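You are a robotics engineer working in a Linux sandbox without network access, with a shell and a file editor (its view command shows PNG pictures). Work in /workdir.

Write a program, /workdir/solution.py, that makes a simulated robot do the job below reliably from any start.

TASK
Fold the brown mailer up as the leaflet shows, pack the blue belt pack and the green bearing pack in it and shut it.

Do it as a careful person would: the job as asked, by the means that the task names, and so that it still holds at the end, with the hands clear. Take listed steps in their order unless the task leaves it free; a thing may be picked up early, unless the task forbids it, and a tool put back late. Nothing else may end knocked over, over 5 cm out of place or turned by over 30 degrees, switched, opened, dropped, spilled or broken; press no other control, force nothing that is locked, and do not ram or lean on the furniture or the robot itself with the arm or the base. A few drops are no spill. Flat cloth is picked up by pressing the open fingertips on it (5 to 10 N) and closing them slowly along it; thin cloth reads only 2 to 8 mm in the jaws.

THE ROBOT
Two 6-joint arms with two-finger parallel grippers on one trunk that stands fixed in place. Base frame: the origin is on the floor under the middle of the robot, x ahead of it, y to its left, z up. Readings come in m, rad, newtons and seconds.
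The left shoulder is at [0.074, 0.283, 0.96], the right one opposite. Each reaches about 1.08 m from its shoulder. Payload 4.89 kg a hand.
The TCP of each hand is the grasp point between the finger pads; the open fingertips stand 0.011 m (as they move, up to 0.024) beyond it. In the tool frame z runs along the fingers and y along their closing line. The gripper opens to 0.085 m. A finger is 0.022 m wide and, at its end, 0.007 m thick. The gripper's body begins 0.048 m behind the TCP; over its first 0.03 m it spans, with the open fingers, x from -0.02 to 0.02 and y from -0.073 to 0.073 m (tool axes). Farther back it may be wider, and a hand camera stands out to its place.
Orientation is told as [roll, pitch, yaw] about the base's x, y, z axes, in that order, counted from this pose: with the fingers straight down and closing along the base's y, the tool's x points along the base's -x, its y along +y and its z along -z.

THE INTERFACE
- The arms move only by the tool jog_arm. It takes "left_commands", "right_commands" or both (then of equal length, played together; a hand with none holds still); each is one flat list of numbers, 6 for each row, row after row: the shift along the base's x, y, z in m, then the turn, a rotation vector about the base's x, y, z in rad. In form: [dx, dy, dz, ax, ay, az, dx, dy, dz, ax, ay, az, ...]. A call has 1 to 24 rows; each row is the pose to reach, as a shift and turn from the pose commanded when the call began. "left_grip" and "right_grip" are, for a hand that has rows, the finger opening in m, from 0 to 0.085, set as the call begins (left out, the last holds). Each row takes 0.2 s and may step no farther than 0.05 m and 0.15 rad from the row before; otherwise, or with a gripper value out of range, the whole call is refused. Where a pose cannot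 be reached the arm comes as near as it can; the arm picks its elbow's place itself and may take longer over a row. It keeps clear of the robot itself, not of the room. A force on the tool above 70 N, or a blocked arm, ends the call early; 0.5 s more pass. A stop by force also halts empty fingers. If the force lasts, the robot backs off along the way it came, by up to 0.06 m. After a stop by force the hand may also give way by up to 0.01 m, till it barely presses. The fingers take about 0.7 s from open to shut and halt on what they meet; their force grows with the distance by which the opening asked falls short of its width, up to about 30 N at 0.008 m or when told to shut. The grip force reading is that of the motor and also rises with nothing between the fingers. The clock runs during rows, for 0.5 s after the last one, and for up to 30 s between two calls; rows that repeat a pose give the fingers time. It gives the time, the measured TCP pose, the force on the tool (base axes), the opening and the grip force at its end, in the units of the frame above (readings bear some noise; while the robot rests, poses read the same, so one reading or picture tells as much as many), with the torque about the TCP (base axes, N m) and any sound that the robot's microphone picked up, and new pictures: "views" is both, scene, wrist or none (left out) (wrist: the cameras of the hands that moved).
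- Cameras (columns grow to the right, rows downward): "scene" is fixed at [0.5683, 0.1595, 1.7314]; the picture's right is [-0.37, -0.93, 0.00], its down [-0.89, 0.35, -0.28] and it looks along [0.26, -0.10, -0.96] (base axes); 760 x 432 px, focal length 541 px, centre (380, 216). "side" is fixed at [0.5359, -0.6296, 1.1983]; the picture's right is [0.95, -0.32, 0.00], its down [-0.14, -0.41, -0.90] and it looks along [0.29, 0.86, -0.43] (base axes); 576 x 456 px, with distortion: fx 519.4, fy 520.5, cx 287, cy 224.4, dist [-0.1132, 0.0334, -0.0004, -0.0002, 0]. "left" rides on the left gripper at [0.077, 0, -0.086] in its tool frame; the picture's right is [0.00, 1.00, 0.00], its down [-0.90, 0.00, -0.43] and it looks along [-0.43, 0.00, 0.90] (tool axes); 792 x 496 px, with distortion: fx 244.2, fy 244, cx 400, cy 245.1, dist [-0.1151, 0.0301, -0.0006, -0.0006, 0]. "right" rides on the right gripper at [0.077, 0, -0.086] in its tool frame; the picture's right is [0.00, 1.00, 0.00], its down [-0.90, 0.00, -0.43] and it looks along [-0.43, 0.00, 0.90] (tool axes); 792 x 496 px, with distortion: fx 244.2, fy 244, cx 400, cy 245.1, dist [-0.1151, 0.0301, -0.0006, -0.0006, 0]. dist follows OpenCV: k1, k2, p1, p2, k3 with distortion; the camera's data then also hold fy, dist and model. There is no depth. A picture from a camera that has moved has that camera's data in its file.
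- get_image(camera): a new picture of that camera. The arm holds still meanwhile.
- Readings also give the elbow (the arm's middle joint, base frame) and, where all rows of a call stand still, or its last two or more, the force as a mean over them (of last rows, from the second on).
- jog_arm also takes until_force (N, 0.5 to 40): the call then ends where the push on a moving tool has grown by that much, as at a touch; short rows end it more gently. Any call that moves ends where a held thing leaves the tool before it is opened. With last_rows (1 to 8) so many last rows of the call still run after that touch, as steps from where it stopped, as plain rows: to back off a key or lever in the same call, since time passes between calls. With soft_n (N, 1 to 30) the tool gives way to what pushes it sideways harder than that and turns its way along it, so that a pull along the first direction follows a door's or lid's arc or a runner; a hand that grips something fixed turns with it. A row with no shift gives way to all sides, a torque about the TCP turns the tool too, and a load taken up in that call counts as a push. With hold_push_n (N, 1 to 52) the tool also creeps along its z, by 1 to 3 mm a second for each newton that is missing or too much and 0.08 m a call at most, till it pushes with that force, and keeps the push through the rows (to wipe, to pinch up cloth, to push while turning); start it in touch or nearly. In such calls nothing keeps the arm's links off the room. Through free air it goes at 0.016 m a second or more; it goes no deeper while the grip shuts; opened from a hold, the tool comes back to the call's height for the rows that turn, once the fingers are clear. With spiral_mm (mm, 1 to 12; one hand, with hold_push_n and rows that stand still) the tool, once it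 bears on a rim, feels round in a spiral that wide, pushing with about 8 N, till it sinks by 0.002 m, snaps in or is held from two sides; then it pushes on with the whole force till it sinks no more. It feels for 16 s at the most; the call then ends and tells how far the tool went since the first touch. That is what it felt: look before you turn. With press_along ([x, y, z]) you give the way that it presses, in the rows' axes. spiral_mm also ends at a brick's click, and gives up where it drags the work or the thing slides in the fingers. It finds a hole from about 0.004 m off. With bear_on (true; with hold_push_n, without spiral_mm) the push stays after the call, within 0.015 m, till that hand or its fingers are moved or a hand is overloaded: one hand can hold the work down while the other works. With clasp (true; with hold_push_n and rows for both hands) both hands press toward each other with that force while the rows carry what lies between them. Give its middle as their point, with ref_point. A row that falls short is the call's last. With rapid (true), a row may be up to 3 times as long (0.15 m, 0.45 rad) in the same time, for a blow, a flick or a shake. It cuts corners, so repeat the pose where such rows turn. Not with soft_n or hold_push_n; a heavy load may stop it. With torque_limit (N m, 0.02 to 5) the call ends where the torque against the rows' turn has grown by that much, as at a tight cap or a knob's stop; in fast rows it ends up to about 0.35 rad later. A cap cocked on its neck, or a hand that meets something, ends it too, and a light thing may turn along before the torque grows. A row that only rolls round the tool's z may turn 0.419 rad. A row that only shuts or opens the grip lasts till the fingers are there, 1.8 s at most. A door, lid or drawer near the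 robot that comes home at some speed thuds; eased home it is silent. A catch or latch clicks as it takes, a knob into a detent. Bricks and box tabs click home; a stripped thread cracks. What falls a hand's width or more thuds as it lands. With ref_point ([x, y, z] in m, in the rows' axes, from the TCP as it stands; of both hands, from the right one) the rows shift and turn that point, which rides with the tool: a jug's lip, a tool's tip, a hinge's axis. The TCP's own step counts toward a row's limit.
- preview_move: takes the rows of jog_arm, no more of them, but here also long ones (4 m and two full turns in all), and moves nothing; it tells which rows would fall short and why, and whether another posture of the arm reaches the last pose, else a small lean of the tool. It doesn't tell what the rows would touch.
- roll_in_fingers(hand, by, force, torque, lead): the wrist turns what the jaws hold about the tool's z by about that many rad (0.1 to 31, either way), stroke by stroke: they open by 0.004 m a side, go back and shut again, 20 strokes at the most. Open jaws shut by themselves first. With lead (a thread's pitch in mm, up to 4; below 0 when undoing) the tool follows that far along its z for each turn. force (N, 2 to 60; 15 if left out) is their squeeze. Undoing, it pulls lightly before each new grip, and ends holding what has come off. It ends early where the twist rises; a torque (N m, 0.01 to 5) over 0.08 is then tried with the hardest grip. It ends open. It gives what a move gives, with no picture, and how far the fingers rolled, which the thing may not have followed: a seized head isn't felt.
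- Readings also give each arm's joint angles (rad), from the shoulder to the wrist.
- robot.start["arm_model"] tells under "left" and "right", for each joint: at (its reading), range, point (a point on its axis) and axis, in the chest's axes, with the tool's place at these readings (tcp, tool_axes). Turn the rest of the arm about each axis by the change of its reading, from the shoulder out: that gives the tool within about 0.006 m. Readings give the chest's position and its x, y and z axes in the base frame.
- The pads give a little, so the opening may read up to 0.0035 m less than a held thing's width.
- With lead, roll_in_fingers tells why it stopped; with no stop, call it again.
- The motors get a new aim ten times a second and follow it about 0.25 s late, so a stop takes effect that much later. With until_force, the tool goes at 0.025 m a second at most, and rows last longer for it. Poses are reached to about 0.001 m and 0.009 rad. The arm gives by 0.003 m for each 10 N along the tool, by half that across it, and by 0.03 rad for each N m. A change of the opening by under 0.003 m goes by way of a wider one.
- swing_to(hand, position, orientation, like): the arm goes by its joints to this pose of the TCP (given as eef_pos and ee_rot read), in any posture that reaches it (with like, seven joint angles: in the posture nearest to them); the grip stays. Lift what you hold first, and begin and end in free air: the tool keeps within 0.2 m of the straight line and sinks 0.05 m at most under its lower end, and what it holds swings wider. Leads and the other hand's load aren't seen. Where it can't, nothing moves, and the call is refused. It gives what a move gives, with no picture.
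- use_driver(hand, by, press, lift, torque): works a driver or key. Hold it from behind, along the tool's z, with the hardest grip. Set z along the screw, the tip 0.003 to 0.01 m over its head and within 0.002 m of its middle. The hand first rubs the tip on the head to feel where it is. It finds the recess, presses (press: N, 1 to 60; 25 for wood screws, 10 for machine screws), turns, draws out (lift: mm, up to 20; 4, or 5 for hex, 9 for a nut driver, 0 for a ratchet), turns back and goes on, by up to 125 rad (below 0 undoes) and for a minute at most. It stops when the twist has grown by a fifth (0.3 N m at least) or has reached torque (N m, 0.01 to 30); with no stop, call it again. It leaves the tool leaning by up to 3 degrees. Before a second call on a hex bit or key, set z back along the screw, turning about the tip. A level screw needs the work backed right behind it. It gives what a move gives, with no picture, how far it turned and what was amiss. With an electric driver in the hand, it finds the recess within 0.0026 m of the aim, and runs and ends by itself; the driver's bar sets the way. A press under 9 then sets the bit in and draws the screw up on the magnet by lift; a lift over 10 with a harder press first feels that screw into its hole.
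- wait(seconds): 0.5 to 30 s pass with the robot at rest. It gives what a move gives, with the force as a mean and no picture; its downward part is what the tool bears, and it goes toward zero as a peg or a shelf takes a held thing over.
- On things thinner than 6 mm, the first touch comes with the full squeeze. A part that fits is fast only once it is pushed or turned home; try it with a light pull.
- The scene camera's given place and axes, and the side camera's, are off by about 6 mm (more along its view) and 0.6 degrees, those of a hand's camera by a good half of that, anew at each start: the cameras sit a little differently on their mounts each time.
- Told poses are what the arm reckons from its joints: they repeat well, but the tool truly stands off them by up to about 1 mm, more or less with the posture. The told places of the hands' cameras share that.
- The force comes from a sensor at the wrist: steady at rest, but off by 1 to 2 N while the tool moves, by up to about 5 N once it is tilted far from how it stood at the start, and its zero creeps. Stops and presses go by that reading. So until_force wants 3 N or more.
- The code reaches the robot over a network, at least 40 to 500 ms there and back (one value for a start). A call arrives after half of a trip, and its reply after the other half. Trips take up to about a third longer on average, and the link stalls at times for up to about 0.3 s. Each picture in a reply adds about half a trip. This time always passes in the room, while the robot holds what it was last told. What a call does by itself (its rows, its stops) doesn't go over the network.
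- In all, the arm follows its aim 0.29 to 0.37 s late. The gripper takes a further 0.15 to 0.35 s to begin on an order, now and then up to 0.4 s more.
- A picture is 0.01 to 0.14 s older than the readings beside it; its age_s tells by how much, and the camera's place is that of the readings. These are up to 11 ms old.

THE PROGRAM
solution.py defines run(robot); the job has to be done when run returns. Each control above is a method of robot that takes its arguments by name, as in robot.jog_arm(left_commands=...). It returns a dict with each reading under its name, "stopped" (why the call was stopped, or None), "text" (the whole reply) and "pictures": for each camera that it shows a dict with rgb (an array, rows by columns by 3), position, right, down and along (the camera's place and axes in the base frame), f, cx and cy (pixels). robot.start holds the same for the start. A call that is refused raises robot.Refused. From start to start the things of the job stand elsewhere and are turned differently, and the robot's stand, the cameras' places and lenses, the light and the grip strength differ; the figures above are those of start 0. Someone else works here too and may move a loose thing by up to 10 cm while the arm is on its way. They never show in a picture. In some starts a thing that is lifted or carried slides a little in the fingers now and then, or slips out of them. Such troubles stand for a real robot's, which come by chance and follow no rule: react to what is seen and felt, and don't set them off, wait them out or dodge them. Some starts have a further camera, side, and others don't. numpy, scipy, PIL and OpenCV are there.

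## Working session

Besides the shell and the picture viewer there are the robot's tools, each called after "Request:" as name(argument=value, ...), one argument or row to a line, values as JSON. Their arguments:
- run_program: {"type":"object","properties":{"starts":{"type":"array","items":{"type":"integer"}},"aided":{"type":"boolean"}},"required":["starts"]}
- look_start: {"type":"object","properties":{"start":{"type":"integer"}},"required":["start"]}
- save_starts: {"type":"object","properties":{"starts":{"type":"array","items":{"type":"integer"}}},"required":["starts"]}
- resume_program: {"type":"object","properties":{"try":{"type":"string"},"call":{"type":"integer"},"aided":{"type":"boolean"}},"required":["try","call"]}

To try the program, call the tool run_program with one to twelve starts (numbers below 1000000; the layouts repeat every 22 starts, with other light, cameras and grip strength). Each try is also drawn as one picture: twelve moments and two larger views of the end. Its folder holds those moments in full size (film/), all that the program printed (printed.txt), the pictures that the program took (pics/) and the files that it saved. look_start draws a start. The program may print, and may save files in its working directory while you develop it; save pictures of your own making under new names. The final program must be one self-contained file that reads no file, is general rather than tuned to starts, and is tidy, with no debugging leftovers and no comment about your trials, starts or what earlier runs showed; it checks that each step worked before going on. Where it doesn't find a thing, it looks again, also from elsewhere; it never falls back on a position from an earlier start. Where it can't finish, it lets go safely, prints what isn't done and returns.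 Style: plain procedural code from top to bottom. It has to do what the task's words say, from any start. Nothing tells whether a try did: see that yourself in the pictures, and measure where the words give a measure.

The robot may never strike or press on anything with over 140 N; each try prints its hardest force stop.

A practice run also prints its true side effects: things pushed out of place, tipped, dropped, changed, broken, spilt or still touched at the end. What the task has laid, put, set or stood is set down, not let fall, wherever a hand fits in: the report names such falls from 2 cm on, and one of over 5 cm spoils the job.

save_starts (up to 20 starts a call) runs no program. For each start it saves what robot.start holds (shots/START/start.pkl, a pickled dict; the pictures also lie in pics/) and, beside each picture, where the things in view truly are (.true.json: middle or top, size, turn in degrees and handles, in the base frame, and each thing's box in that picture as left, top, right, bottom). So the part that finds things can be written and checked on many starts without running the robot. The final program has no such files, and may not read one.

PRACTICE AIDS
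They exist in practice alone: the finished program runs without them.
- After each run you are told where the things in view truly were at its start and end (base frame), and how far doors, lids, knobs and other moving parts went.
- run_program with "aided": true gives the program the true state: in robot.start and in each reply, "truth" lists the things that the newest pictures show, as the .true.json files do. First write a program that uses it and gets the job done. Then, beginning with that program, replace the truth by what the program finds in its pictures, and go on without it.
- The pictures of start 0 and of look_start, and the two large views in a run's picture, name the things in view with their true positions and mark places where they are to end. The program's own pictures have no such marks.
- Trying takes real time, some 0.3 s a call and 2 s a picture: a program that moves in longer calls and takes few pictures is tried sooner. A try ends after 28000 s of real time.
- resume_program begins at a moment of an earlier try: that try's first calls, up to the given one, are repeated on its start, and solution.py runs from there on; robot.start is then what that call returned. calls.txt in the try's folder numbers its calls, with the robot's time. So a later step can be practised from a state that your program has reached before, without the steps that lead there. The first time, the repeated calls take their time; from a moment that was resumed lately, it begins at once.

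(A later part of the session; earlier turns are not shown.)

Request:
resume_program(
  try="065_start163",
  call=137,
  aided=true,
)

```text
start 163: the program ran to its end; ended at 336 s after 23 calls; force stops 0; side effects: mailer right front ear is still touched; mailer right back ear is still touched; mailer left side is still touched; mailer left roll is still touched; mailer left inner is still touched; mailer front is still touched; picture: runs/073_start163/film.png
truly, at the start (base frame, m): brown mailer middle [0.621, 0.149, 0.741], turned 31.0 degrees; blue belt pack middle [0.287, 0.276, 0.748], turned -105.0 degrees; brown mailer inside top [0.619, 0.152, 0.743], turned 31.0 degrees; green bearing pack middle [0.871, 0.414, 0.748], turned -163.0 degrees; mailer leaflet middle [0.58, 0.52, 0.883], turned 0.0 degrees; brown mailer tuck flap middle [0.493, 0.363, 0.741], turned to -0.0 degrees (shut 90.0, open 0.0); brown mailer lid middle [0.534, 0.294, 0.741], turned to -0.0 degrees (shut 90.0, open 0.0); brown mailer right lid wing middle [0.622, 0.348, 0.741], turned to 0.0 degrees (shut 90.0, open 0.0); brown mailer left front ear middle [0.566, 0.018, 0.741], turned to -0.0 degrees (shut 90.0, open 0.0); brown mailer left outer wall middle [0.516, 0.086, 0.741], turned to -0.0 degrees (shut 90.0, open 0.0); brown mailer left wall top middle [0.488, 0.069, 0.741], turned to 0.0 degrees (shut 90.0, open 0.0); brown mailer left inner wall middle [0.461, 0.053, 0.741], turned to 0.0 degrees (shut 90.0, open 0.0); brown mailer left lid wing middle [0.445, 0.242, 0.741], turned to 0.0 degrees (shut 90.0, open 0.0); brown mailer front wall middle [0.665, 0.076, 0.741], turned to 0.0 degrees (shut 90.0, open 0.0); brown mailer back wall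 middle [0.577, 0.222, 0.741], turned to -0.0 degrees (shut 90.0, open 0.0); brown mailer right back ear middle [0.677, 0.28, 0.741], turned to 0.0 degrees (shut 90.0, open 0.0)
truly, at the end (base frame, m): brown mailer middle [0.77, 0.114, 0.741], turned -37.0 degrees; blue belt pack middle [0.287, 0.276, 0.748], turned -105.0 degrees; brown mailer inside top [0.773, 0.117, 0.743], turned -37.0 degrees; green bearing pack middle [0.871, 0.414, 0.748], turned -163.0 degrees; brown mailer left inner wall middle [0.701, 0.167, 0.774], turned to 115.6 degrees (shut 90.0, open 0.0); brown mailer left outer wall middle [0.696, 0.171, 0.771], turned to 90.3 degrees (shut 90.0, open 0.0); brown mailer left front ear middle [0.678, 0.142, 0.771], turned to 89.8 degrees (shut 90.0, open 0.0); brown mailer right front ear middle [0.821, 0.032, 0.771], turned to 88.7 degrees (shut 90.0, open 0.0); brown mailer left wall top middle [0.699, 0.169, 0.801], turned to 64.1 degrees (shut 90.0, open 0.0); brown mailer right back ear middle [0.86, 0.084, 0.768], turned to 90.0 degrees (shut 90.0, open 0.0); brown mailer right outer wall middle [0.867, 0.04, 0.742], turned to 0.3 degrees (shut 90.0, open 0.0); brown mailer right wall top middle [0.893, 0.02, 0.742], turned to 0.5 degrees (shut 90.0, open 0.0); brown mailer right inner wall middle [0.918, 0.001, 0.742], turned to 0.3 degrees (shut 90.0, open 0.0); brown mailer front wall middle [0.734, 0.067, 0.77], turned to 84.7 degrees (shut 90.0, open 0.0); brown mailer back wall middle [0.804, 0.159, 0.771], turned to 91.5 degrees (shut 90.0, open 0.0); brown mailer right lid wing middle [0.9, 0.126, 0.847], turned to 51.3 degrees (shut 90.0, open 0.0)
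truly, parts that move: brown mailer tuck flap turns from 90 (shut) to 0 (open) degrees: -0 at the start, -0 to -0 on the way, -0 at the end; brown mailer lid turns from 90 (shut) to 0 (open) degrees: -0 at the start, -0 to -0 on the way, -0 at the end; brown mailer right lid wing turns from 90 (shut) to 0 (open) degrees: 0 at the start, 0 to 51.3 on the way, 51.3 at the end; brown mailer left front ear turns from 90 (shut) to 0 (open) degrees: -0 at the start, -0 to 90 on the way, 89.8 at the end; brown mailer left outer wall turns from 90 (shut) to 0 (open) degrees: -0 at the start, -0 to 90.4 on the way, 90.3 at the end; brown mailer left wall top turns from 90 (shut) to 0 (open) degrees: 0 at the start, 0 to 64.1 on the way, 64.1 at the end; brown mailer left inner wall turns from 90 (shut) to 0 (open) degrees: 0 at the start, 0 to 118.9 on the way, 115.6 at the end; brown mailer left lid wing turns from 90 (shut) to 0 (open) degrees: 0 at the start, 0 to 39.5 on the way, 39.4 at the end
ease  None [-90.5 -11.   35.5] [ 2. -1.  4.] 0.0132 0.6 left inner wall=117 left outer wall=90 left wall top=61 front wall=82 back wall=82
pinch 0.0036  None [-89.9 -11.7  36. ] [ 4. -1.  3.] 0.0132 0.8 left inner wall=115 left outer wall=90 left wall top=60 front wall=82 back wall=82
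draw 0.0036 0.7847  None [-89.9 -11.8  36.4] [ 4. -1.  3.] 0.0132 1.2 left inner wall=115 left outer wall=90 left wall top=60 front wall=82 back wall=82
draw 0.0041 0.7843  None [-90.  -11.8  36.5] [ 5. -1.  2.] 0.0132 1.1 left inner wall=116 left outer wall=90 left wall top=60 front wall=82 back wall=82
draw 0.0041 0.7746  None [-90.3 -11.1  36.5] [3. 1. 5.] 0.0132 0.1 left inner wall=116 left outer wall=90 left wall top=60 front wall=84 back wall=91
p25  None [-90.6 -11.6  36.7] [-1.  3. 24.] 0.0104 9.0 left inner wall=118 left outer wall=90 left wall top=61 front wall=85 back wall=92
p45  None [-90.3 -11.3  36. ] [-6.  1. 44.] 0.0104 9.3 left inner wall=118 left outer wall=90 left wall top=62 front wall=85 back wall=92
p52  None [-89.9 -11.5  35. ] [-6.  2. 51.] 0.0104 9.4 left inner wall=117 left outer wall=90 left wall top=63 front wall=85 back wall=92
p6  None [-90.  -11.6  35. ] [4. 1. 8.] 0.0099 31.9 left inner wall=116 left outer wall=90 left wall top=64 front wall=85 back wall=92
p52  None [-89.8 -11.7  34.8] [-8.  2. 51.] 0.0099 7.5 left inner wall=116 left outer wall=90 left wall top=64 front wall=85 back wall=92
```

```bash
cd /workdir; ./mk; W=1 timeout 200 python3 n/dry.py 0,9,12 2>&1 | tail -20; ./mk final; awk 'length>120' solution.py | wc -l
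```

```text
UNDEFINED _AID in jog_arm
UNDEFINED _AID in _look
  t 442 calls 185
     raise_front_wall r arm=0.01 @27 [ 62 -43  48] q[ 38  48 105 191 116  29]
          beam=0.01 @26 [  62 -167   -5] q[ 47  50 116 201 121  37]
     fold_ear r arm=0.01 @35 [70 39 53] q[ 20  45  93 157  70  20]
     fold_ear l arm=0.01 @46 [-70  39  53] q[  1  36 108 157  65   1]
START 9
   blue [-168. -328.] -15 ['right', 0, 0, 'stow', 0, 8, 45, 67, -15]
   green [-306.  256.] -73 ['left', 90, 25, 'shift', 0, 4, 75, 85, -73]
   green [-200.  265.] -73 ['left', -90, 0, 'stow', 0, 4, 75, 85, -73]
The mailer is folded, packed and shut.
  t 519 calls 213
     hold_base l box=0.01 @24 [32 20 24] q[ 15  51  73 127  83 105]
     fold_ear r arm=0.01 @33 [-197   97  126] q[ 54  44  89 150 137 -53]
START 12
   blue [-116. -282.] 80 ['right', -180, 0, 'stow', 0, 8, 45, 67, 80]
   green [-207.  183.] 70 ['left', -270, 0, 'stow', 0, 4, 75, 85, 70]
The mailer is folded, packed and shut.
  t 495 calls 203
     hold_base l box=0.01 @24 [32 20 24] q[ 15  51  73 127  83 105]
     fold_ear r arm=0.01 @33 [-197   97  126] q[ 54  44  89 150 137 -53]
0
```

Request:
run_program(
  starts=[172,173,174,175,176,177,178,179,180,181,182,183],
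)

```text
start 172: the program ran to its end; ended at 489 s after 251 calls; force stops 0; side effects: none; picture: runs/074_start172/film.png
truly, at the start (base frame, m): brown mailer middle [0.781, 0.16, 0.741], turned -71.0 degrees; blue belt pack middle [0.965, 0.397, 0.748], turned 168.0 degrees; brown mailer inside top [0.785, 0.162, 0.743], turned -71.0 degrees; green bearing pack middle [1.032, -0.019, 0.748], turned -159.0 degrees; brown mailer left inner wall middle [0.722, 0.337, 0.741], turned to 0.0 degrees (shut 90.0, open 0.0); brown mailer left wall top middle [0.732, 0.307, 0.741], turned to 0.0 degrees (shut 90.0, open 0.0); brown mailer left front ear middle [0.665, 0.242, 0.741], turned to -0.0 degrees (shut 90.0, open 0.0); brown mailer left outer wall middle [0.742, 0.276, 0.741], turned to -0.0 degrees (shut 90.0, open 0.0); brown mailer right front ear middle [0.738, 0.025, 0.741], turned to -0.0 degrees (shut 90.0, open 0.0); brown mailer left back ear middle [0.825, 0.296, 0.741], turned to 0.0 degrees (shut 90.0, open 0.0); brown mailer right inner wall middle [0.841, -0.017, 0.741], turned to 0.0 degrees (shut 90.0, open 0.0); brown mailer right wall top middle [0.831, 0.014, 0.741], turned to 0.0 degrees (shut 90.0, open 0.0); brown mailer front wall middle [0.701, 0.133, 0.741], turned to 0.0 degrees (shut 90.0, open 0.0); brown mailer right outer wall middle [0.82, 0.044, 0.741], turned to -0.0 degrees (shut 90.0, open 0.0); brown mailer left lid wing middle [0.91, 0.313, 0.741], turned to 0.0 degrees (shut 90.0, open 0.0); brown mailer back wall middle [0.863, 0.188, 0.741], turned to -0.0 degrees (shut 90.0, open 0.0)
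truly, at the end (base frame, m): brown mailer middle [0.725, 0.168, 0.741], turned -88.0 degrees; blue belt pack middle [0.754, 0.17, 0.751], turned 92.0 degrees; brown mailer inside top [0.729, 0.168, 0.743], turned -88.0 degrees; green bearing pack middle [0.708, 0.168, 0.751], turned -87.0 degrees; brown mailer left wall top middle [0.722, 0.259, 0.8], turned to 88.9 degrees (shut 90.0, open 0.0); brown mailer right wall top middle [0.728, 0.078, 0.8], turned to 90.2 degrees (shut 90.0, open 0.0); brown mailer left outer wall middle [0.722, 0.262, 0.771], turned to 89.5 degrees (shut 90.0, open 0.0); brown mailer right outer wall middle [0.728, 0.075, 0.771], turned to 89.5 degrees (shut 90.0, open 0.0); brown mailer left lid wing middle [0.722, 0.251, 0.776], turned to 89.1 degrees (shut 90.0, open 0.0); brown mailer left inner wall middle [0.722, 0.255, 0.771], turned to 90.4 degrees (shut 90.0, open 0.0); brown mailer right lid wing middle [0.728, 0.086, 0.776], turned to 89.2 degrees (shut 90.0, open 0.0); brown mailer right inner wall middle [0.728, 0.082, 0.771], turned to 89.1 degrees (shut 90.0, open 0.0); brown mailer left back ear middle [0.753, 0.259, 0.769], turned to 89.5 degrees (shut 90.0, open 0.0); brown mailer right front ear middle [0.694, 0.077, 0.771], turned to 89.4 degrees (shut 90.0, open 0.0); brown mailer left front ear middle [0.687, 0.257, 0.771], turned to 89.4 degrees (shut 90.0, open 0.0); brown mailer right back ear middle [0.759, 0.079, 0.769], turned to 89.5 degrees (shut 90.0, open 0.0)
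truly, parts that move: brown mailer left inner wall turns from 90 (shut) to 0 (open) degrees: 0 at the start, 0 to 115.3 on the way, 90.4 at the end; brown mailer left wall top turns from 90 (shut) to 0 (open) degrees: 0 at the start, 0 to 91.4 on the way, 88.9 at the end; brown mailer left front ear turns from 90 (shut) to 0 (open) degrees: -0 at the start, -20.8 to 157.5 on the way, 89.4 at the end; brown mailer left outer wall turns from 90 (shut) to 0 (open) degrees: -0 at the start, -0 to 90.4 on the way, 89.5 at the end; brown mailer right front ear turns from 90 (shut) to 0 (open) degrees: -0 at the start, -20.8 to 154.2 on the way, 89.4 at the end; brown mailer left back ear turns from 90 (shut) to 0 (open) degrees: 0 at the start, -15.7 to 161.2 on the way, 89.5 at the end; brown mailer right inner wall turns from 90 (shut) to 0 (open) degrees: 0 at the start, 0 to 109.3 on the way, 89.1 at the end; brown mailer right wall top turns from 90 (shut) to 0 (open) degrees: 0 at the start, 0 to 92.1 on the way, 90.2 at the end
The mailer is folded, packed and shut.

start 173: the program ran to its end; ended at 535 s after 270 calls; force stops 0; side effects: none; picture: runs/074_start173/film.png
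truly, at the start (base frame, m): brown mailer middle [0.726, 0.112, 0.741], turned -103.0 degrees; blue belt pack middle [0.964, 0.332, 0.748], turned 106.0 degrees; brown mailer inside top [0.73, 0.111, 0.743], turned -103.0 degrees; green bearing pack middle [1.054, -0.146, 0.748], turned 34.0 degrees; brown mailer right inner wall middle [0.682, -0.069, 0.741], turned to 0.0 degrees (shut 90.0, open 0.0); brown mailer right wall top middle [0.69, -0.038, 0.741], turned to 0.0 degrees (shut 90.0, open 0.0); brown mailer right front ear middle [0.617, 0.02, 0.741], turned to -0.0 degrees (shut 90.0, open 0.0); brown mailer right outer wall middle [0.697, -0.007, 0.741], turned to -0.0 degrees (shut 90.0, open 0.0); brown mailer right back ear middle [0.781, -0.019, 0.741], turned to 0.0 degrees (shut 90.0, open 0.0); green cloth middle [0.738, -0.399, 0.755], its own corners [[0.784, -0.355, 0.741], [0.672, -0.386, 0.741], [0.655, -0.457, 0.741], [0.863, -0.426, 0.741]], 30% lying open; brown mailer left front ear middle [0.671, 0.244, 0.741], turned to -0.0 degrees (shut 90.0, open 0.0); brown mailer front wall middle [0.643, 0.132, 0.741], turned to 0.0 degrees (shut 90.0, open 0.0); brown mailer right lid wing middle [0.867, -0.028, 0.741], turned to 0.0 degrees (shut 90.0, open 0.0); purple dusting nozzle middle [0.902, -0.305, 0.779], turned -90.0 degrees; brown mailer back wall middle [0.809, 0.092, 0.741], turned to -0.0 degrees (shut 90.0, open 0.0); brown mailer left inner wall middle [0.769, 0.294, 0.741], turned to 0.0 degrees (shut 90.0, open 0.0)
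truly, at the end (base frame, m): brown mailer middle [0.679, 0.086, 0.741], turned -87.0 degrees; blue belt pack middle [0.708, 0.087, 0.751], turned 93.0 degrees; brown mailer inside top [0.683, 0.087, 0.743], turned -87.0 degrees; green bearing pack middle [0.657, 0.086, 0.751], turned 93.0 degrees; brown mailer right wall top middle [0.684, -0.004, 0.799], turned to 92.8 degrees (shut 90.0, open 0.0); brown mailer left wall top middle [0.674, 0.177, 0.799], turned to 92.1 degrees (shut 90.0, open 0.0); brown mailer right outer wall middle [0.684, -0.007, 0.771], turned to 89.5 degrees (shut 90.0, open 0.0); brown mailer left outer wall middle [0.674, 0.18, 0.771], turned to 89.5 degrees (shut 90.0, open 0.0); brown mailer right lid wing middle [0.684, 0.005, 0.776], turned to 90.8 degrees (shut 90.0, open 0.0); brown mailer left lid wing middle [0.675, 0.169, 0.776], turned to 88.9 degrees (shut 90.0, open 0.0); brown mailer right inner wall middle [0.684, 0.0, 0.771], turned to 86.5 degrees (shut 90.0, open 0.0); brown mailer left inner wall middle [0.675, 0.173, 0.771], turned to 87.2 degrees (shut 90.0, open 0.0); brown mailer right front ear middle [0.652, -0.005, 0.77], turned to 89.5 degrees (shut 90.0, open 0.0); brown mailer right back ear middle [0.715, -0.002, 0.769], turned to 89.5 degrees (shut 90.0, open 0.0); brown mailer left back ear middle [0.705, 0.178, 0.769], turned to 89.5 degrees (shut 90.0, open 0.0); brown mailer left front ear middle [0.642, 0.175, 0.77], turned to 89.5 degrees (shut 90.0, open 0.0)
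truly, parts that move: brown mailer right inner wall turns from 90 (shut) to 0 (open) degrees: 0 at the start, 0 to 109.7 on the way, 86.5 at the end; brown mailer right wall top turns from 90 (shut) to 0 (open) degrees: 0 at the start, 0 to 98.9 on the way, 92.8 at the end; brown mailer right front ear turns from 90 (shut) to 0 (open) degrees: -0 at the start, -24.1 to 156.8 on the way, 89.5 at the end; brown mailer right outer wall turns from 90 (shut) to 0 (open) degrees: -0 at the start, -0 to 90.4 on the way, 89.5 at the end; brown mailer right back ear turns from 90 (shut) to 0 (open) degrees: 0 at the start, -16 to 161.6 on the way, 89.5 at the end; brown mailer left front ear turns from 90 (shut) to 0 (open) degrees: -0 at the start, -24.1 to 160.6 on the way, 89.5 at the end; brown mailer front wall turns from 90 (shut) to 0 (open) degrees: 0 at the start, -0.9 to 144.1 on the way, 89 at the end; brown mailer right lid wing turns from 90 (shut) to 0 (open) degrees: 0 at the start, 0 to 172 on the way, 90.8 at the end
The mailer is folded, packed and shut.

start 174: the program ran to its end; ended at 492 s after 252 calls; force stops 0; side effects: none; picture: runs/074_start174/film.png
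truly, at the start (base frame, m): brown mailer middle [0.738, 0.015, 0.741], turned -100.0 degrees; blue belt pack middle [0.929, 0.25, 0.748], turned -125.0 degrees; brown mailer inside top [0.742, 0.014, 0.743], turned -100.0 degrees; green bearing pack middle [0.819, -0.203, 0.748], turned -24.0 degrees; brown mailer right inner wall middle [0.705, -0.169, 0.741], turned to 0.0 degrees (shut 90.0, open 0.0); brown mailer right wall top middle [0.711, -0.138, 0.741], turned to 0.0 degrees (shut 90.0, open 0.0); brown mailer right front ear middle [0.635, -0.084, 0.741], turned to -0.0 degrees (shut 90.0, open 0.0); brown mailer right outer wall middle [0.716, -0.106, 0.741], turned to -0.0 degrees (shut 90.0, open 0.0); brown mailer right back ear middle [0.8, -0.113, 0.741], turned to 0.0 degrees (shut 90.0, open 0.0); brown mailer left front ear middle [0.675, 0.142, 0.741], turned to -0.0 degrees (shut 90.0, open 0.0); brown mailer left inner wall middle [0.77, 0.198, 0.741], turned to 0.0 degrees (shut 90.0, open 0.0); brown mailer front wall middle [0.654, 0.029, 0.741], turned to 0.0 degrees (shut 90.0, open 0.0); brown mailer left wall top middle [0.765, 0.167, 0.741], turned to 0.0 degrees (shut 90.0, open 0.0); brown mailer left outer wall middle [0.759, 0.135, 0.741], turned to -0.0 degrees (shut 90.0, open 0.0); green cloth middle [0.738, -0.449, 0.755], its own corners [[0.784, -0.405, 0.741], [0.672, -0.436, 0.741], [0.655, -0.507, 0.741], [0.863, -0.476, 0.741]], 30% lying open; purple dusting nozzle middle [0.902, -0.355, 0.779], turned -90.0 degrees
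truly, at the end (base frame, m): brown mailer middle [0.679, 0.076, 0.741], turned -90.0 degrees; blue belt pack middle [0.707, 0.078, 0.751], turned -90.0 degrees; brown mailer inside top [0.683, 0.076, 0.743], turned -90.0 degrees; green bearing pack middle [0.659, 0.078, 0.751], turned 90.0 degrees; brown mailer right wall top middle [0.678, -0.014, 0.8], turned to 88.2 degrees (shut 90.0, open 0.0); brown mailer left wall top middle [0.679, 0.166, 0.8], turned to 87.5 degrees (shut 90.0, open 0.0); brown mailer right outer wall middle [0.678, -0.017, 0.771], turned to 89.5 degrees (shut 90.0, open 0.0); brown mailer left outer wall middle [0.679, 0.17, 0.771], turned to 89.5 degrees (shut 90.0, open 0.0); brown mailer right lid wing middle [0.679, -0.006, 0.776], turned to 89.2 degrees (shut 90.0, open 0.0); brown mailer right inner wall middle [0.678, -0.01, 0.771], turned to 91.1 degrees (shut 90.0, open 0.0); brown mailer right front ear middle [0.644, -0.014, 0.772], turned to 89.4 degrees (shut 90.0, open 0.0); brown mailer left lid wing middle [0.679, 0.158, 0.776], turned to 88.9 degrees (shut 90.0, open 0.0); brown mailer left inner wall middle [0.679, 0.162, 0.771], turned to 91.8 degrees (shut 90.0, open 0.0); brown mailer right back ear middle [0.709, -0.014, 0.769], turned to 89.5 degrees (shut 90.0, open 0.0); brown mailer left front ear middle [0.645, 0.166, 0.772], turned to 89.4 degrees (shut 90.0, open 0.0); brown mailer left back ear middle [0.71, 0.166, 0.769], turned to 89.5 degrees (shut 90.0, open 0.0)
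truly, parts that move: brown mailer right inner wall turns from 90 (shut) to 0 (open) degrees: 0 at the start, 0 to 109.4 on the way, 91.1 at the end; brown mailer right wall top turns from 90 (shut) to 0 (open) degrees: 0 at the start, 0 to 90.1 on the way, 88.2 at the end; brown mailer right front ear turns from 90 (shut) to 0 (open) degrees: -0 at the start, -18 to 157.6 on the way, 89.4 at the end; brown mailer right outer wall turns from 90 (shut) to 0 (open) degrees: -0 at the start, -0.2 to 90.4 on the way, 89.5 at the end; brown mailer right back ear turns from 90 (shut) to 0 (open) degrees: 0 at the start, -16.5 to 162.1 on the way, 89.5 at the end; brown mailer left front ear turns from 90 (shut) to 0 (open) degrees: -0 at the start, -18 to 158.5 on the way, 89.4 at the end; brown mailer left inner wall turns from 90 (shut) to 0 (open) degrees: 0 at the start, 0 to 121.1 on the way, 91.8 at the end; brown mailer front wall turns from 90 (shut) to 0 (open) degrees: 0 at the start, -0.9 to 141.7 on the way, 84.1 at the end
The mailer is folded, packed and shut.

start 175: the program ran to its end; ended at 475 s after 250 calls; force stops 0; side effects: none; picture: runs/074_start175/film.png
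truly, at the start (base frame, m): brown mailer middle [0.759, 0.257, 0.741], turned -90.0 degrees; blue belt pack middle [0.952, 0.445, 0.748], turned -14.0 degrees; brown mailer inside top [0.763, 0.257, 0.743], turned -90.0 degrees; green bearing pack middle [0.973, -0.041, 0.748], turned 135.0 degrees; brown mailer left front ear middle [0.676, 0.373, 0.741], turned to -0.0 degrees (shut 90.0, open 0.0); brown mailer front wall middle [0.674, 0.258, 0.741], turned to 0.0 degrees (shut 90.0, open 0.0); brown mailer left outer wall middle [0.76, 0.38, 0.741], turned to -0.0 degrees (shut 90.0, open 0.0); brown mailer left wall top middle [0.76, 0.412, 0.741], turned to 0.0 degrees (shut 90.0, open 0.0); brown mailer left inner wall middle [0.76, 0.444, 0.741], turned to 0.0 degrees (shut 90.0, open 0.0); brown mailer right front ear middle [0.675, 0.143, 0.741], turned to -0.0 degrees (shut 90.0, open 0.0); brown mailer left back ear middle [0.844, 0.372, 0.741], turned to 0.0 degrees (shut 90.0, open 0.0); brown mailer back wall middle [0.845, 0.257, 0.741], turned to -0.0 degrees (shut 90.0, open 0.0); brown mailer right outer wall middle [0.759, 0.135, 0.741], turned to -0.0 degrees (shut 90.0, open 0.0)
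truly, at the end (base frame, m): brown mailer middle [0.676, 0.164, 0.741], turned -90.0 degrees; blue belt pack middle [0.703, 0.164, 0.751], turned -90.0 degrees; brown mailer inside top [0.68, 0.164, 0.743], turned -90.0 degrees; green bearing pack middle [0.652, 0.163, 0.751], turned 90.0 degrees; brown mailer left wall top middle [0.675, 0.254, 0.8], turned to 87.7 degrees (shut 90.0, open 0.0); brown mailer right wall top middle [0.676, 0.074, 0.8], turned to 88.3 degrees (shut 90.0, open 0.0); brown mailer left outer wall middle [0.675, 0.258, 0.771], turned to 89.5 degrees (shut 90.0, open 0.0); brown mailer right outer wall middle [0.676, 0.071, 0.771], turned to 89.5 degrees (shut 90.0, open 0.0); brown mailer left lid wing middle [0.676, 0.247, 0.776], turned to 88.9 degrees (shut 90.0, open 0.0); brown mailer left inner wall middle [0.675, 0.251, 0.771], turned to 91.5 degrees (shut 90.0, open 0.0); brown mailer right lid wing middle [0.676, 0.083, 0.776], turned to 90.8 degrees (shut 90.0, open 0.0); brown mailer left front ear middle [0.641, 0.254, 0.772], turned to 89.4 degrees (shut 90.0, open 0.0); brown mailer right inner wall middle [0.676, 0.078, 0.771], turned to 91.0 degrees (shut 90.0, open 0.0); brown mailer right front ear middle [0.641, 0.074, 0.772], turned to 89.4 degrees (shut 90.0, open 0.0); brown mailer left back ear middle [0.706, 0.254, 0.769], turned to 89.5 degrees (shut 90.0, open 0.0); brown mailer right back ear middle [0.707, 0.074, 0.769], turned to 89.5 degrees (shut 90.0, open 0.0)
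truly, parts that move: brown mailer left front ear turns from 90 (shut) to 0 (open) degrees: -0 at the start, -22.1 to 160.7 on the way, 89.4 at the end; brown mailer front wall turns from 90 (shut) to 0 (open) degrees: 0 at the start, -0.8 to 143.3 on the way, 84.2 at the end; brown mailer left outer wall turns from 90 (shut) to 0 (open) degrees: -0 at the start, -0 to 90.4 on the way, 89.5 at the end; brown mailer left wall top turns from 90 (shut) to 0 (open) degrees: 0 at the start, 0 to 90.2 on the way, 87.7 at the end; brown mailer left inner wall turns from 90 (shut) to 0 (open) degrees: 0 at the start, 0 to 114.9 on the way, 91.5 at the end; brown mailer right front ear turns from 90 (shut) to 0 (open) degrees: -0 at the start, -22.1 to 152.6 on the way, 89.4 at the end; brown mailer left back ear turns from 90 (shut) to 0 (open) degrees: 0 at the start, -15.7 to 155.5 on the way, 89.5 at the end; brown mailer back wall turns from 90 (shut) to 0 (open) degrees: -0 at the start, -0.4 to 142.4 on the way, 91.3 at the end
The mailer is folded, packed and shut.

start 176: the program ran to its end; ended at 551 s after 238 calls; force stops 0; side effects: none; picture: runs/074_start176/film.png
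truly, at the start (base frame, m): brown mailer middle [0.774, 0.085, 0.741], turned -61.0 degrees; blue belt pack middle [0.754, 0.39, 0.748], turned -80.0 degrees; brown mailer inside top [0.778, 0.087, 0.743], turned -61.0 degrees; green bearing pack middle [0.78, -0.173, 0.748], turned -176.0 degrees; brown mailer right front ear middle [0.756, -0.056, 0.741], turned to -0.0 degrees (shut 90.0, open 0.0); brown mailer front wall middle [0.7, 0.044, 0.741], turned to 0.0 degrees (shut 90.0, open 0.0); brown mailer left inner wall middle [0.685, 0.249, 0.741], turned to 0.0 degrees (shut 90.0, open 0.0); brown mailer left wall top middle [0.7, 0.221, 0.741], turned to 0.0 degrees (shut 90.0, open 0.0); brown mailer left front ear middle [0.645, 0.146, 0.741], turned to -0.0 degrees (shut 90.0, open 0.0); brown mailer left outer wall middle [0.715, 0.193, 0.741], turned to -0.0 degrees (shut 90.0, open 0.0); brown mailer right outer wall middle [0.833, -0.022, 0.741], turned to -0.0 degrees (shut 90.0, open 0.0); brown mailer right wall top middle [0.849, -0.05, 0.741], turned to 0.0 degrees (shut 90.0, open 0.0); green cloth middle [0.738, -0.399, 0.755], its own corners [[0.784, -0.355, 0.741], [0.672, -0.386, 0.741], [0.655, -0.457, 0.741], [0.863, -0.426, 0.741]], 30% lying open; brown mailer left back ear middle [0.793, 0.227, 0.741], turned to 0.0 degrees (shut 90.0, open 0.0); brown mailer right inner wall middle [0.864, -0.078, 0.741], turned to 0.0 degrees (shut 90.0, open 0.0)
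truly, at the end (base frame, m): brown mailer middle [0.678, 0.111, 0.741], turned -88.0 degrees; blue belt pack middle [0.707, 0.112, 0.751], turned -88.0 degrees; brown mailer inside top [0.682, 0.111, 0.743], turned -88.0 degrees; green bearing pack middle [0.658, 0.111, 0.751], turned -88.0 degrees; brown mailer right wall top middle [0.68, 0.02, 0.799], turned to 92.8 degrees (shut 90.0, open 0.0); brown mailer left wall top middle [0.676, 0.201, 0.799], turned to 90.9 degrees (shut 90.0, open 0.0); brown mailer right outer wall middle [0.68, 0.017, 0.771], turned to 89.5 degrees (shut 90.0, open 0.0); brown mailer left outer wall middle [0.675, 0.204, 0.771], turned to 89.5 degrees (shut 90.0, open 0.0); brown mailer right lid wing middle [0.68, 0.029, 0.776], turned to 91.4 degrees (shut 90.0, open 0.0); brown mailer right inner wall middle [0.68, 0.024, 0.771], turned to 86.5 degrees (shut 90.0, open 0.0); brown mailer right front ear middle [0.646, 0.02, 0.771], turned to 89.5 degrees (shut 90.0, open 0.0); brown mailer left lid wing middle [0.676, 0.192, 0.776], turned to 90.7 degrees (shut 90.0, open 0.0); brown mailer left inner wall middle [0.676, 0.197, 0.771], turned to 88.4 degrees (shut 90.0, open 0.0); brown mailer left back ear middle [0.706, 0.202, 0.769], turned to 89.5 degrees (shut 90.0, open 0.0); brown mailer right back ear middle [0.711, 0.021, 0.769], turned to 89.5 degrees (shut 90.0, open 0.0); brown mailer left front ear middle [0.641, 0.2, 0.771], turned to 89.5 degrees (shut 90.0, open 0.0)
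truly, parts that move: brown mailer right front ear turns from 90 (shut) to 0 (open) degrees: -0 at the start, -25.4 to 156.6 on the way, 89.5 at the end; brown mailer front wall turns from 90 (shut) to 0 (open) degrees: 0 at the start, -0.8 to 144.5 on the way, 85.1 at the end; brown mailer left inner wall turns from 90 (shut) to 0 (open) degrees: 0 at the start, 0 to 117.4 on the way, 88.4 at the end; brown mailer left wall top turns from 90 (shut) to 0 (open) degrees: 0 at the start, 0 to 93.6 on the way, 90.9 at the end; brown mailer left front ear turns from 90 (shut) to 0 (open) degrees: -0 at the start, -25.4 to 158.6 on the way, 89.5 at the end; brown mailer left outer wall turns from 90 (shut) to 0 (open) degrees: -0 at the start, -0 to 90.5 on the way, 89.5 at the end; brown mailer right outer wall turns from 90 (shut) to 0 (open) degrees: -0 at the start, -0.2 to 90.4 on the way, 89.5 at the end; brown mailer right wall top turns from 90 (shut) to 0 (open) degrees: 0 at the start, 0 to 96.1 on the way, 92.8 at the end
The mailer is folded, packed and shut.

start 177: the program ran to its end; ended at 542 s after 235 calls; force stops 0; side effects: none; picture: runs/074_start177/film.png
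truly, at the start (base frame, m): brown mailer middle [0.741, 0.135, 0.741], turned -93.0 degrees; blue belt pack middle [0.956, 0.346, 0.748], turned -83.0 degrees; brown mailer inside top [0.745, 0.135, 0.743], turned -93.0 degrees; green bearing pack middle [0.829, -0.112, 0.748], turned -158.0 degrees; brown mailer right front ear middle [0.651, 0.025, 0.741], turned to -0.0 degrees (shut 90.0, open 0.0); brown mailer right inner wall middle [0.731, -0.051, 0.741], turned to 0.0 degrees (shut 90.0, open 0.0); brown mailer right wall top middle [0.733, -0.019, 0.741], turned to 0.0 degrees (shut 90.0, open 0.0); brown mailer right outer wall middle [0.734, 0.013, 0.741], turned to -0.0 degrees (shut 90.0, open 0.0); brown mailer left front ear middle [0.664, 0.255, 0.741], turned to -0.0 degrees (shut 90.0, open 0.0); brown mailer left inner wall middle [0.752, 0.322, 0.741], turned to 0.0 degrees (shut 90.0, open 0.0); brown mailer front wall middle [0.656, 0.14, 0.741], turned to 0.0 degrees (shut 90.0, open 0.0); brown mailer left wall top middle [0.75, 0.29, 0.741], turned to 0.0 degrees (shut 90.0, open 0.0); brown mailer left outer wall middle [0.748, 0.258, 0.741], turned to -0.0 degrees (shut 90.0, open 0.0); brown mailer right back ear middle [0.819, 0.016, 0.741], turned to 0.0 degrees (shut 90.0, open 0.0)
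truly, at the end (base frame, m): brown mailer middle [0.678, 0.129, 0.741], turned -90.0 degrees; blue belt pack middle [0.708, 0.13, 0.751], turned -90.0 degrees; brown mailer inside top [0.682, 0.129, 0.743], turned -90.0 degrees; green bearing pack middle [0.658, 0.129, 0.751], turned -90.0 degrees; brown mailer left wall top middle [0.678, 0.219, 0.8], turned to 90.2 degrees (shut 90.0, open 0.0); brown mailer right wall top middle [0.679, 0.039, 0.799], turned to 91.3 degrees (shut 90.0, open 0.0); brown mailer left outer wall middle [0.678, 0.223, 0.771], turned to 89.5 degrees (shut 90.0, open 0.0); brown mailer right outer wall middle [0.679, 0.036, 0.771], turned to 89.5 degrees (shut 90.0, open 0.0); brown mailer left lid wing middle [0.678, 0.211, 0.776], turned to 91.0 degrees (shut 90.0, open 0.0); brown mailer left inner wall middle [0.678, 0.216, 0.771], turned to 89.1 degrees (shut 90.0, open 0.0); brown mailer left back ear middle [0.709, 0.219, 0.769], turned to 89.5 degrees (shut 90.0, open 0.0); brown mailer right lid wing middle [0.679, 0.048, 0.776], turned to 91.5 degrees (shut 90.0, open 0.0); brown mailer right inner wall middle [0.679, 0.043, 0.771], turned to 88.0 degrees (shut 90.0, open 0.0); brown mailer left front ear middle [0.644, 0.219, 0.771], turned to 89.4 degrees (shut 90.0, open 0.0); brown mailer right front ear middle [0.645, 0.039, 0.771], turned to 89.4 degrees (shut 90.0, open 0.0); brown mailer right back ear middle [0.71, 0.039, 0.769], turned to 89.5 degrees (shut 90.0, open 0.0)
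truly, parts that move: brown mailer right front ear turns from 90 (shut) to 0 (open) degrees: -0 at the start, -17.1 to 154.9 on the way, 89.4 at the end; brown mailer right inner wall turns from 90 (shut) to 0 (open) degrees: 0 at the start, 0 to 109 on the way, 88 at the end; brown mailer right wall top turns from 90 (shut) to 0 (open) degrees: 0 at the start, 0 to 93.8 on the way, 91.3 at the end; brown mailer right outer wall turns from 90 (shut) to 0 (open) degrees: -0 at the start, -0 to 90.4 on the way, 89.5 at the end; brown mailer left front ear turns from 90 (shut) to 0 (open) degrees: -0 at the start, -17.1 to 159.2 on the way, 89.4 at the end; brown mailer left inner wall turns from 90 (shut) to 0 (open) degrees: 0 at the start, 0 to 111.5 on the way, 89.1 at the end; brown mailer front wall turns from 90 (shut) to 0 (open) degrees: 0 at the start, -0.9 to 141.8 on the way, 84.7 at the end; brown mailer left wall top turns from 90 (shut) to 0 (open) degrees: 0 at the start, 0 to 93.1 on the way, 90.2 at the end
The mailer is folded, packed and shut.

start 178: the program ran to its end; ended at 576 s after 254 calls; force stops 0; side effects: none; picture: runs/074_start178/film.png
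truly, at the start (base frame, m): brown mailer middle [0.746, 0.159, 0.741], turned -106.0 degrees; blue belt pack middle [0.927, 0.406, 0.748], turned -30.0 degrees; brown mailer inside top [0.75, 0.158, 0.743], turned -106.0 degrees; green bearing pack middle [0.954, -0.094, 0.748], turned 153.0 degrees; brown mailer left front ear middle [0.696, 0.292, 0.741], turned to -0.0 degrees (shut 90.0, open 0.0); brown mailer left inner wall middle [0.796, 0.338, 0.741], turned to 0.0 degrees (shut 90.0, open 0.0); brown mailer left wall top middle [0.788, 0.308, 0.741], turned to 0.0 degrees (shut 90.0, open 0.0); brown mailer left outer wall middle [0.779, 0.277, 0.741], turned to -0.0 degrees (shut 90.0, open 0.0); brown mailer front wall middle [0.664, 0.182, 0.741], turned to 0.0 degrees (shut 90.0, open 0.0); brown mailer left back ear middle [0.858, 0.246, 0.741], turned to 0.0 degrees (shut 90.0, open 0.0)
truly, at the end (base frame, m): brown mailer middle [0.676, 0.159, 0.741], turned -91.0 degrees; blue belt pack middle [0.704, 0.16, 0.751], turned -91.0 degrees; brown mailer inside top [0.68, 0.159, 0.743], turned -91.0 degrees; green bearing pack middle [0.65, 0.162, 0.751], turned -92.0 degrees; brown mailer right wall top middle [0.675, 0.069, 0.799], turned to 92.5 degrees (shut 90.0, open 0.0); brown mailer left wall top middle [0.678, 0.25, 0.799], turned to 91.4 degrees (shut 90.0, open 0.0); brown mailer right outer wall middle [0.675, 0.066, 0.771], turned to 89.5 degrees (shut 90.0, open 0.0); brown mailer left outer wall middle [0.678, 0.253, 0.771], turned to 89.5 degrees (shut 90.0, open 0.0); brown mailer right lid wing middle [0.675, 0.078, 0.776], turned to 90.7 degrees (shut 90.0, open 0.0); brown mailer right inner wall middle [0.675, 0.073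, 0.771], turned to 86.8 degrees (shut 90.0, open 0.0); brown mailer left lid wing middle [0.678, 0.241, 0.776], turned to 90.1 degrees (shut 90.0, open 0.0); brown mailer right front ear middle [0.643, 0.07, 0.77], turned to 89.5 degrees (shut 90.0, open 0.0); brown mailer left inner wall middle [0.677, 0.246, 0.771], turned to 87.9 degrees (shut 90.0, open 0.0); brown mailer left back ear middle [0.709, 0.249, 0.769], turned to 89.5 degrees (shut 90.0, open 0.0); brown mailer right back ear middle [0.706, 0.069, 0.769], turned to 89.5 degrees (shut 90.0, open 0.0); brown mailer left front ear middle [0.645, 0.25, 0.77], turned to 89.5 degrees (shut 90.0, open 0.0)
truly, parts that move: brown mailer left front ear turns from 90 (shut) to 0 (open) degrees: -0 at the start, -17.9 to 158.5 on the way, 89.5 at the end; brown mailer left inner wall turns from 90 (shut) to 0 (open) degrees: 0 at the start, 0 to 119.3 on the way, 87.9 at the end; brown mailer left wall top turns from 90 (shut) to 0 (open) degrees: 0 at the start, 0 to 93.5 on the way, 91.4 at the end; brown mailer left outer wall turns from 90 (shut) to 0 (open) degrees: -0 at the start, -0 to 90.4 on the way, 89.5 at the end; brown mailer front wall turns from 90 (shut) to 0 (open) degrees: 0 at the start, -0.8 to 141.6 on the way, 88.4 at the end; brown mailer left back ear turns from 90 (shut) to 0 (open) degrees: 0 at the start, -17.5 to 156 on the way, 89.5 at the end; brown mailer right wall top turns from 90 (shut) to 0 (open) degrees: 0 at the start, 0 to 95.2 on the way, 92.5 at the end; brown mailer right outer wall turns from 90 (shut) to 0 (open) degrees: -0 at the start, -0 to 90.4 on the way, 89.5 at the end
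The mailer is folded, packed and shut.

start 179: the program ran to its end; ended at 482 s after 236 calls; force stops 0; side effects: none; picture: runs/074_start179/film.png
truly, at the start (base frame, m): brown mailer middle [0.745, 0.05, 0.741], turned -90.0 degrees; blue belt pack middle [0.836, 0.354, 0.748], turned -87.0 degrees; brown mailer inside top [0.749, 0.05, 0.743], turned -90.0 degrees; green bearing pack middle [0.858, -0.163, 0.748], turned -85.0 degrees; brown mailer left inner wall middle [0.745, 0.236, 0.741], turned to 0.0 degrees (shut 90.0, open 0.0); brown mailer left front ear middle [0.661, 0.164, 0.741], turned to -0.0 degrees (shut 90.0, open 0.0); brown mailer left wall top middle [0.745, 0.205, 0.741], turned to 0.0 degrees (shut 90.0, open 0.0); brown mailer left outer wall middle [0.745, 0.172, 0.741], turned to -0.0 degrees (shut 90.0, open 0.0); brown mailer right front ear middle [0.661, -0.065, 0.741], turned to -0.0 degrees (shut 90.0, open 0.0); brown mailer right inner wall middle [0.746, -0.137, 0.741], turned to 0.0 degrees (shut 90.0, open 0.0); brown mailer right wall top middle [0.746, -0.105, 0.741], turned to 0.0 degrees (shut 90.0, open 0.0); brown mailer right outer wall middle [0.746, -0.073, 0.741], turned to -0.0 degrees (shut 90.0, open 0.0); brown mailer left back ear middle [0.829, 0.165, 0.741], turned to 0.0 degrees (shut 90.0, open 0.0); green cloth middle [0.738, -0.399, 0.755], its own corners [[0.784, -0.355, 0.741], [0.672, -0.386, 0.741], [0.655, -0.457, 0.741], [0.863, -0.426, 0.741]], 30% lying open; brown mailer front wall middle [0.66, 0.05, 0.741], turned to 0.0 degrees (shut 90.0, open 0.0); brown mailer right back ear middle [0.83, -0.065, 0.741], turned to 0.0 degrees (shut 90.0, open 0.0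)
truly, at the end (base frame, m): brown mailer middle [0.679, 0.095, 0.741], turned -88.0 degrees; blue belt pack middle [0.707, 0.097, 0.751], turned -88.0 degrees; brown mailer inside top [0.683, 0.095, 0.743], turned -88.0 degrees; green bearing pack middle [0.657, 0.094, 0.751], turned -88.0 degrees; brown mailer left wall top middle [0.675, 0.185, 0.799], turned to 91.5 degrees (shut 90.0, open 0.0); brown mailer right wall top middle [0.682, 0.005, 0.799], turned to 93.1 degrees (shut 90.0, open 0.0); brown mailer left outer wall middle [0.675, 0.188, 0.771], turned to 89.5 degrees (shut 90.0, open 0.0); brown mailer right outer wall middle [0.683, 0.001, 0.771], turned to 89.5 degrees (shut 90.0, open 0.0); brown mailer left lid wing middle [0.676, 0.177, 0.776], turned to 89.2 degrees (shut 90.0, open 0.0); brown mailer left inner wall middle [0.675, 0.181, 0.771], turned to 87.8 degrees (shut 90.0, open 0.0); brown mailer right lid wing middle [0.682, 0.013, 0.776], turned to 90.7 degrees (shut 90.0, open 0.0); brown mailer right front ear middle [0.648, 0.003, 0.771], turned to 89.5 degrees (shut 90.0, open 0.0); brown mailer left back ear middle [0.706, 0.186, 0.769], turned to 89.5 degrees (shut 90.0, open 0.0); brown mailer right inner wall middle [0.682, 0.008, 0.771], turned to 86.2 degrees (shut 90.0, open 0.0); brown mailer left front ear middle [0.641, 0.183, 0.771], turned to 89.5 degrees (shut 90.0, open 0.0); brown mailer right back ear middle [0.713, 0.006, 0.769], turned to 89.5 degrees (shut 90.0, open 0.0)
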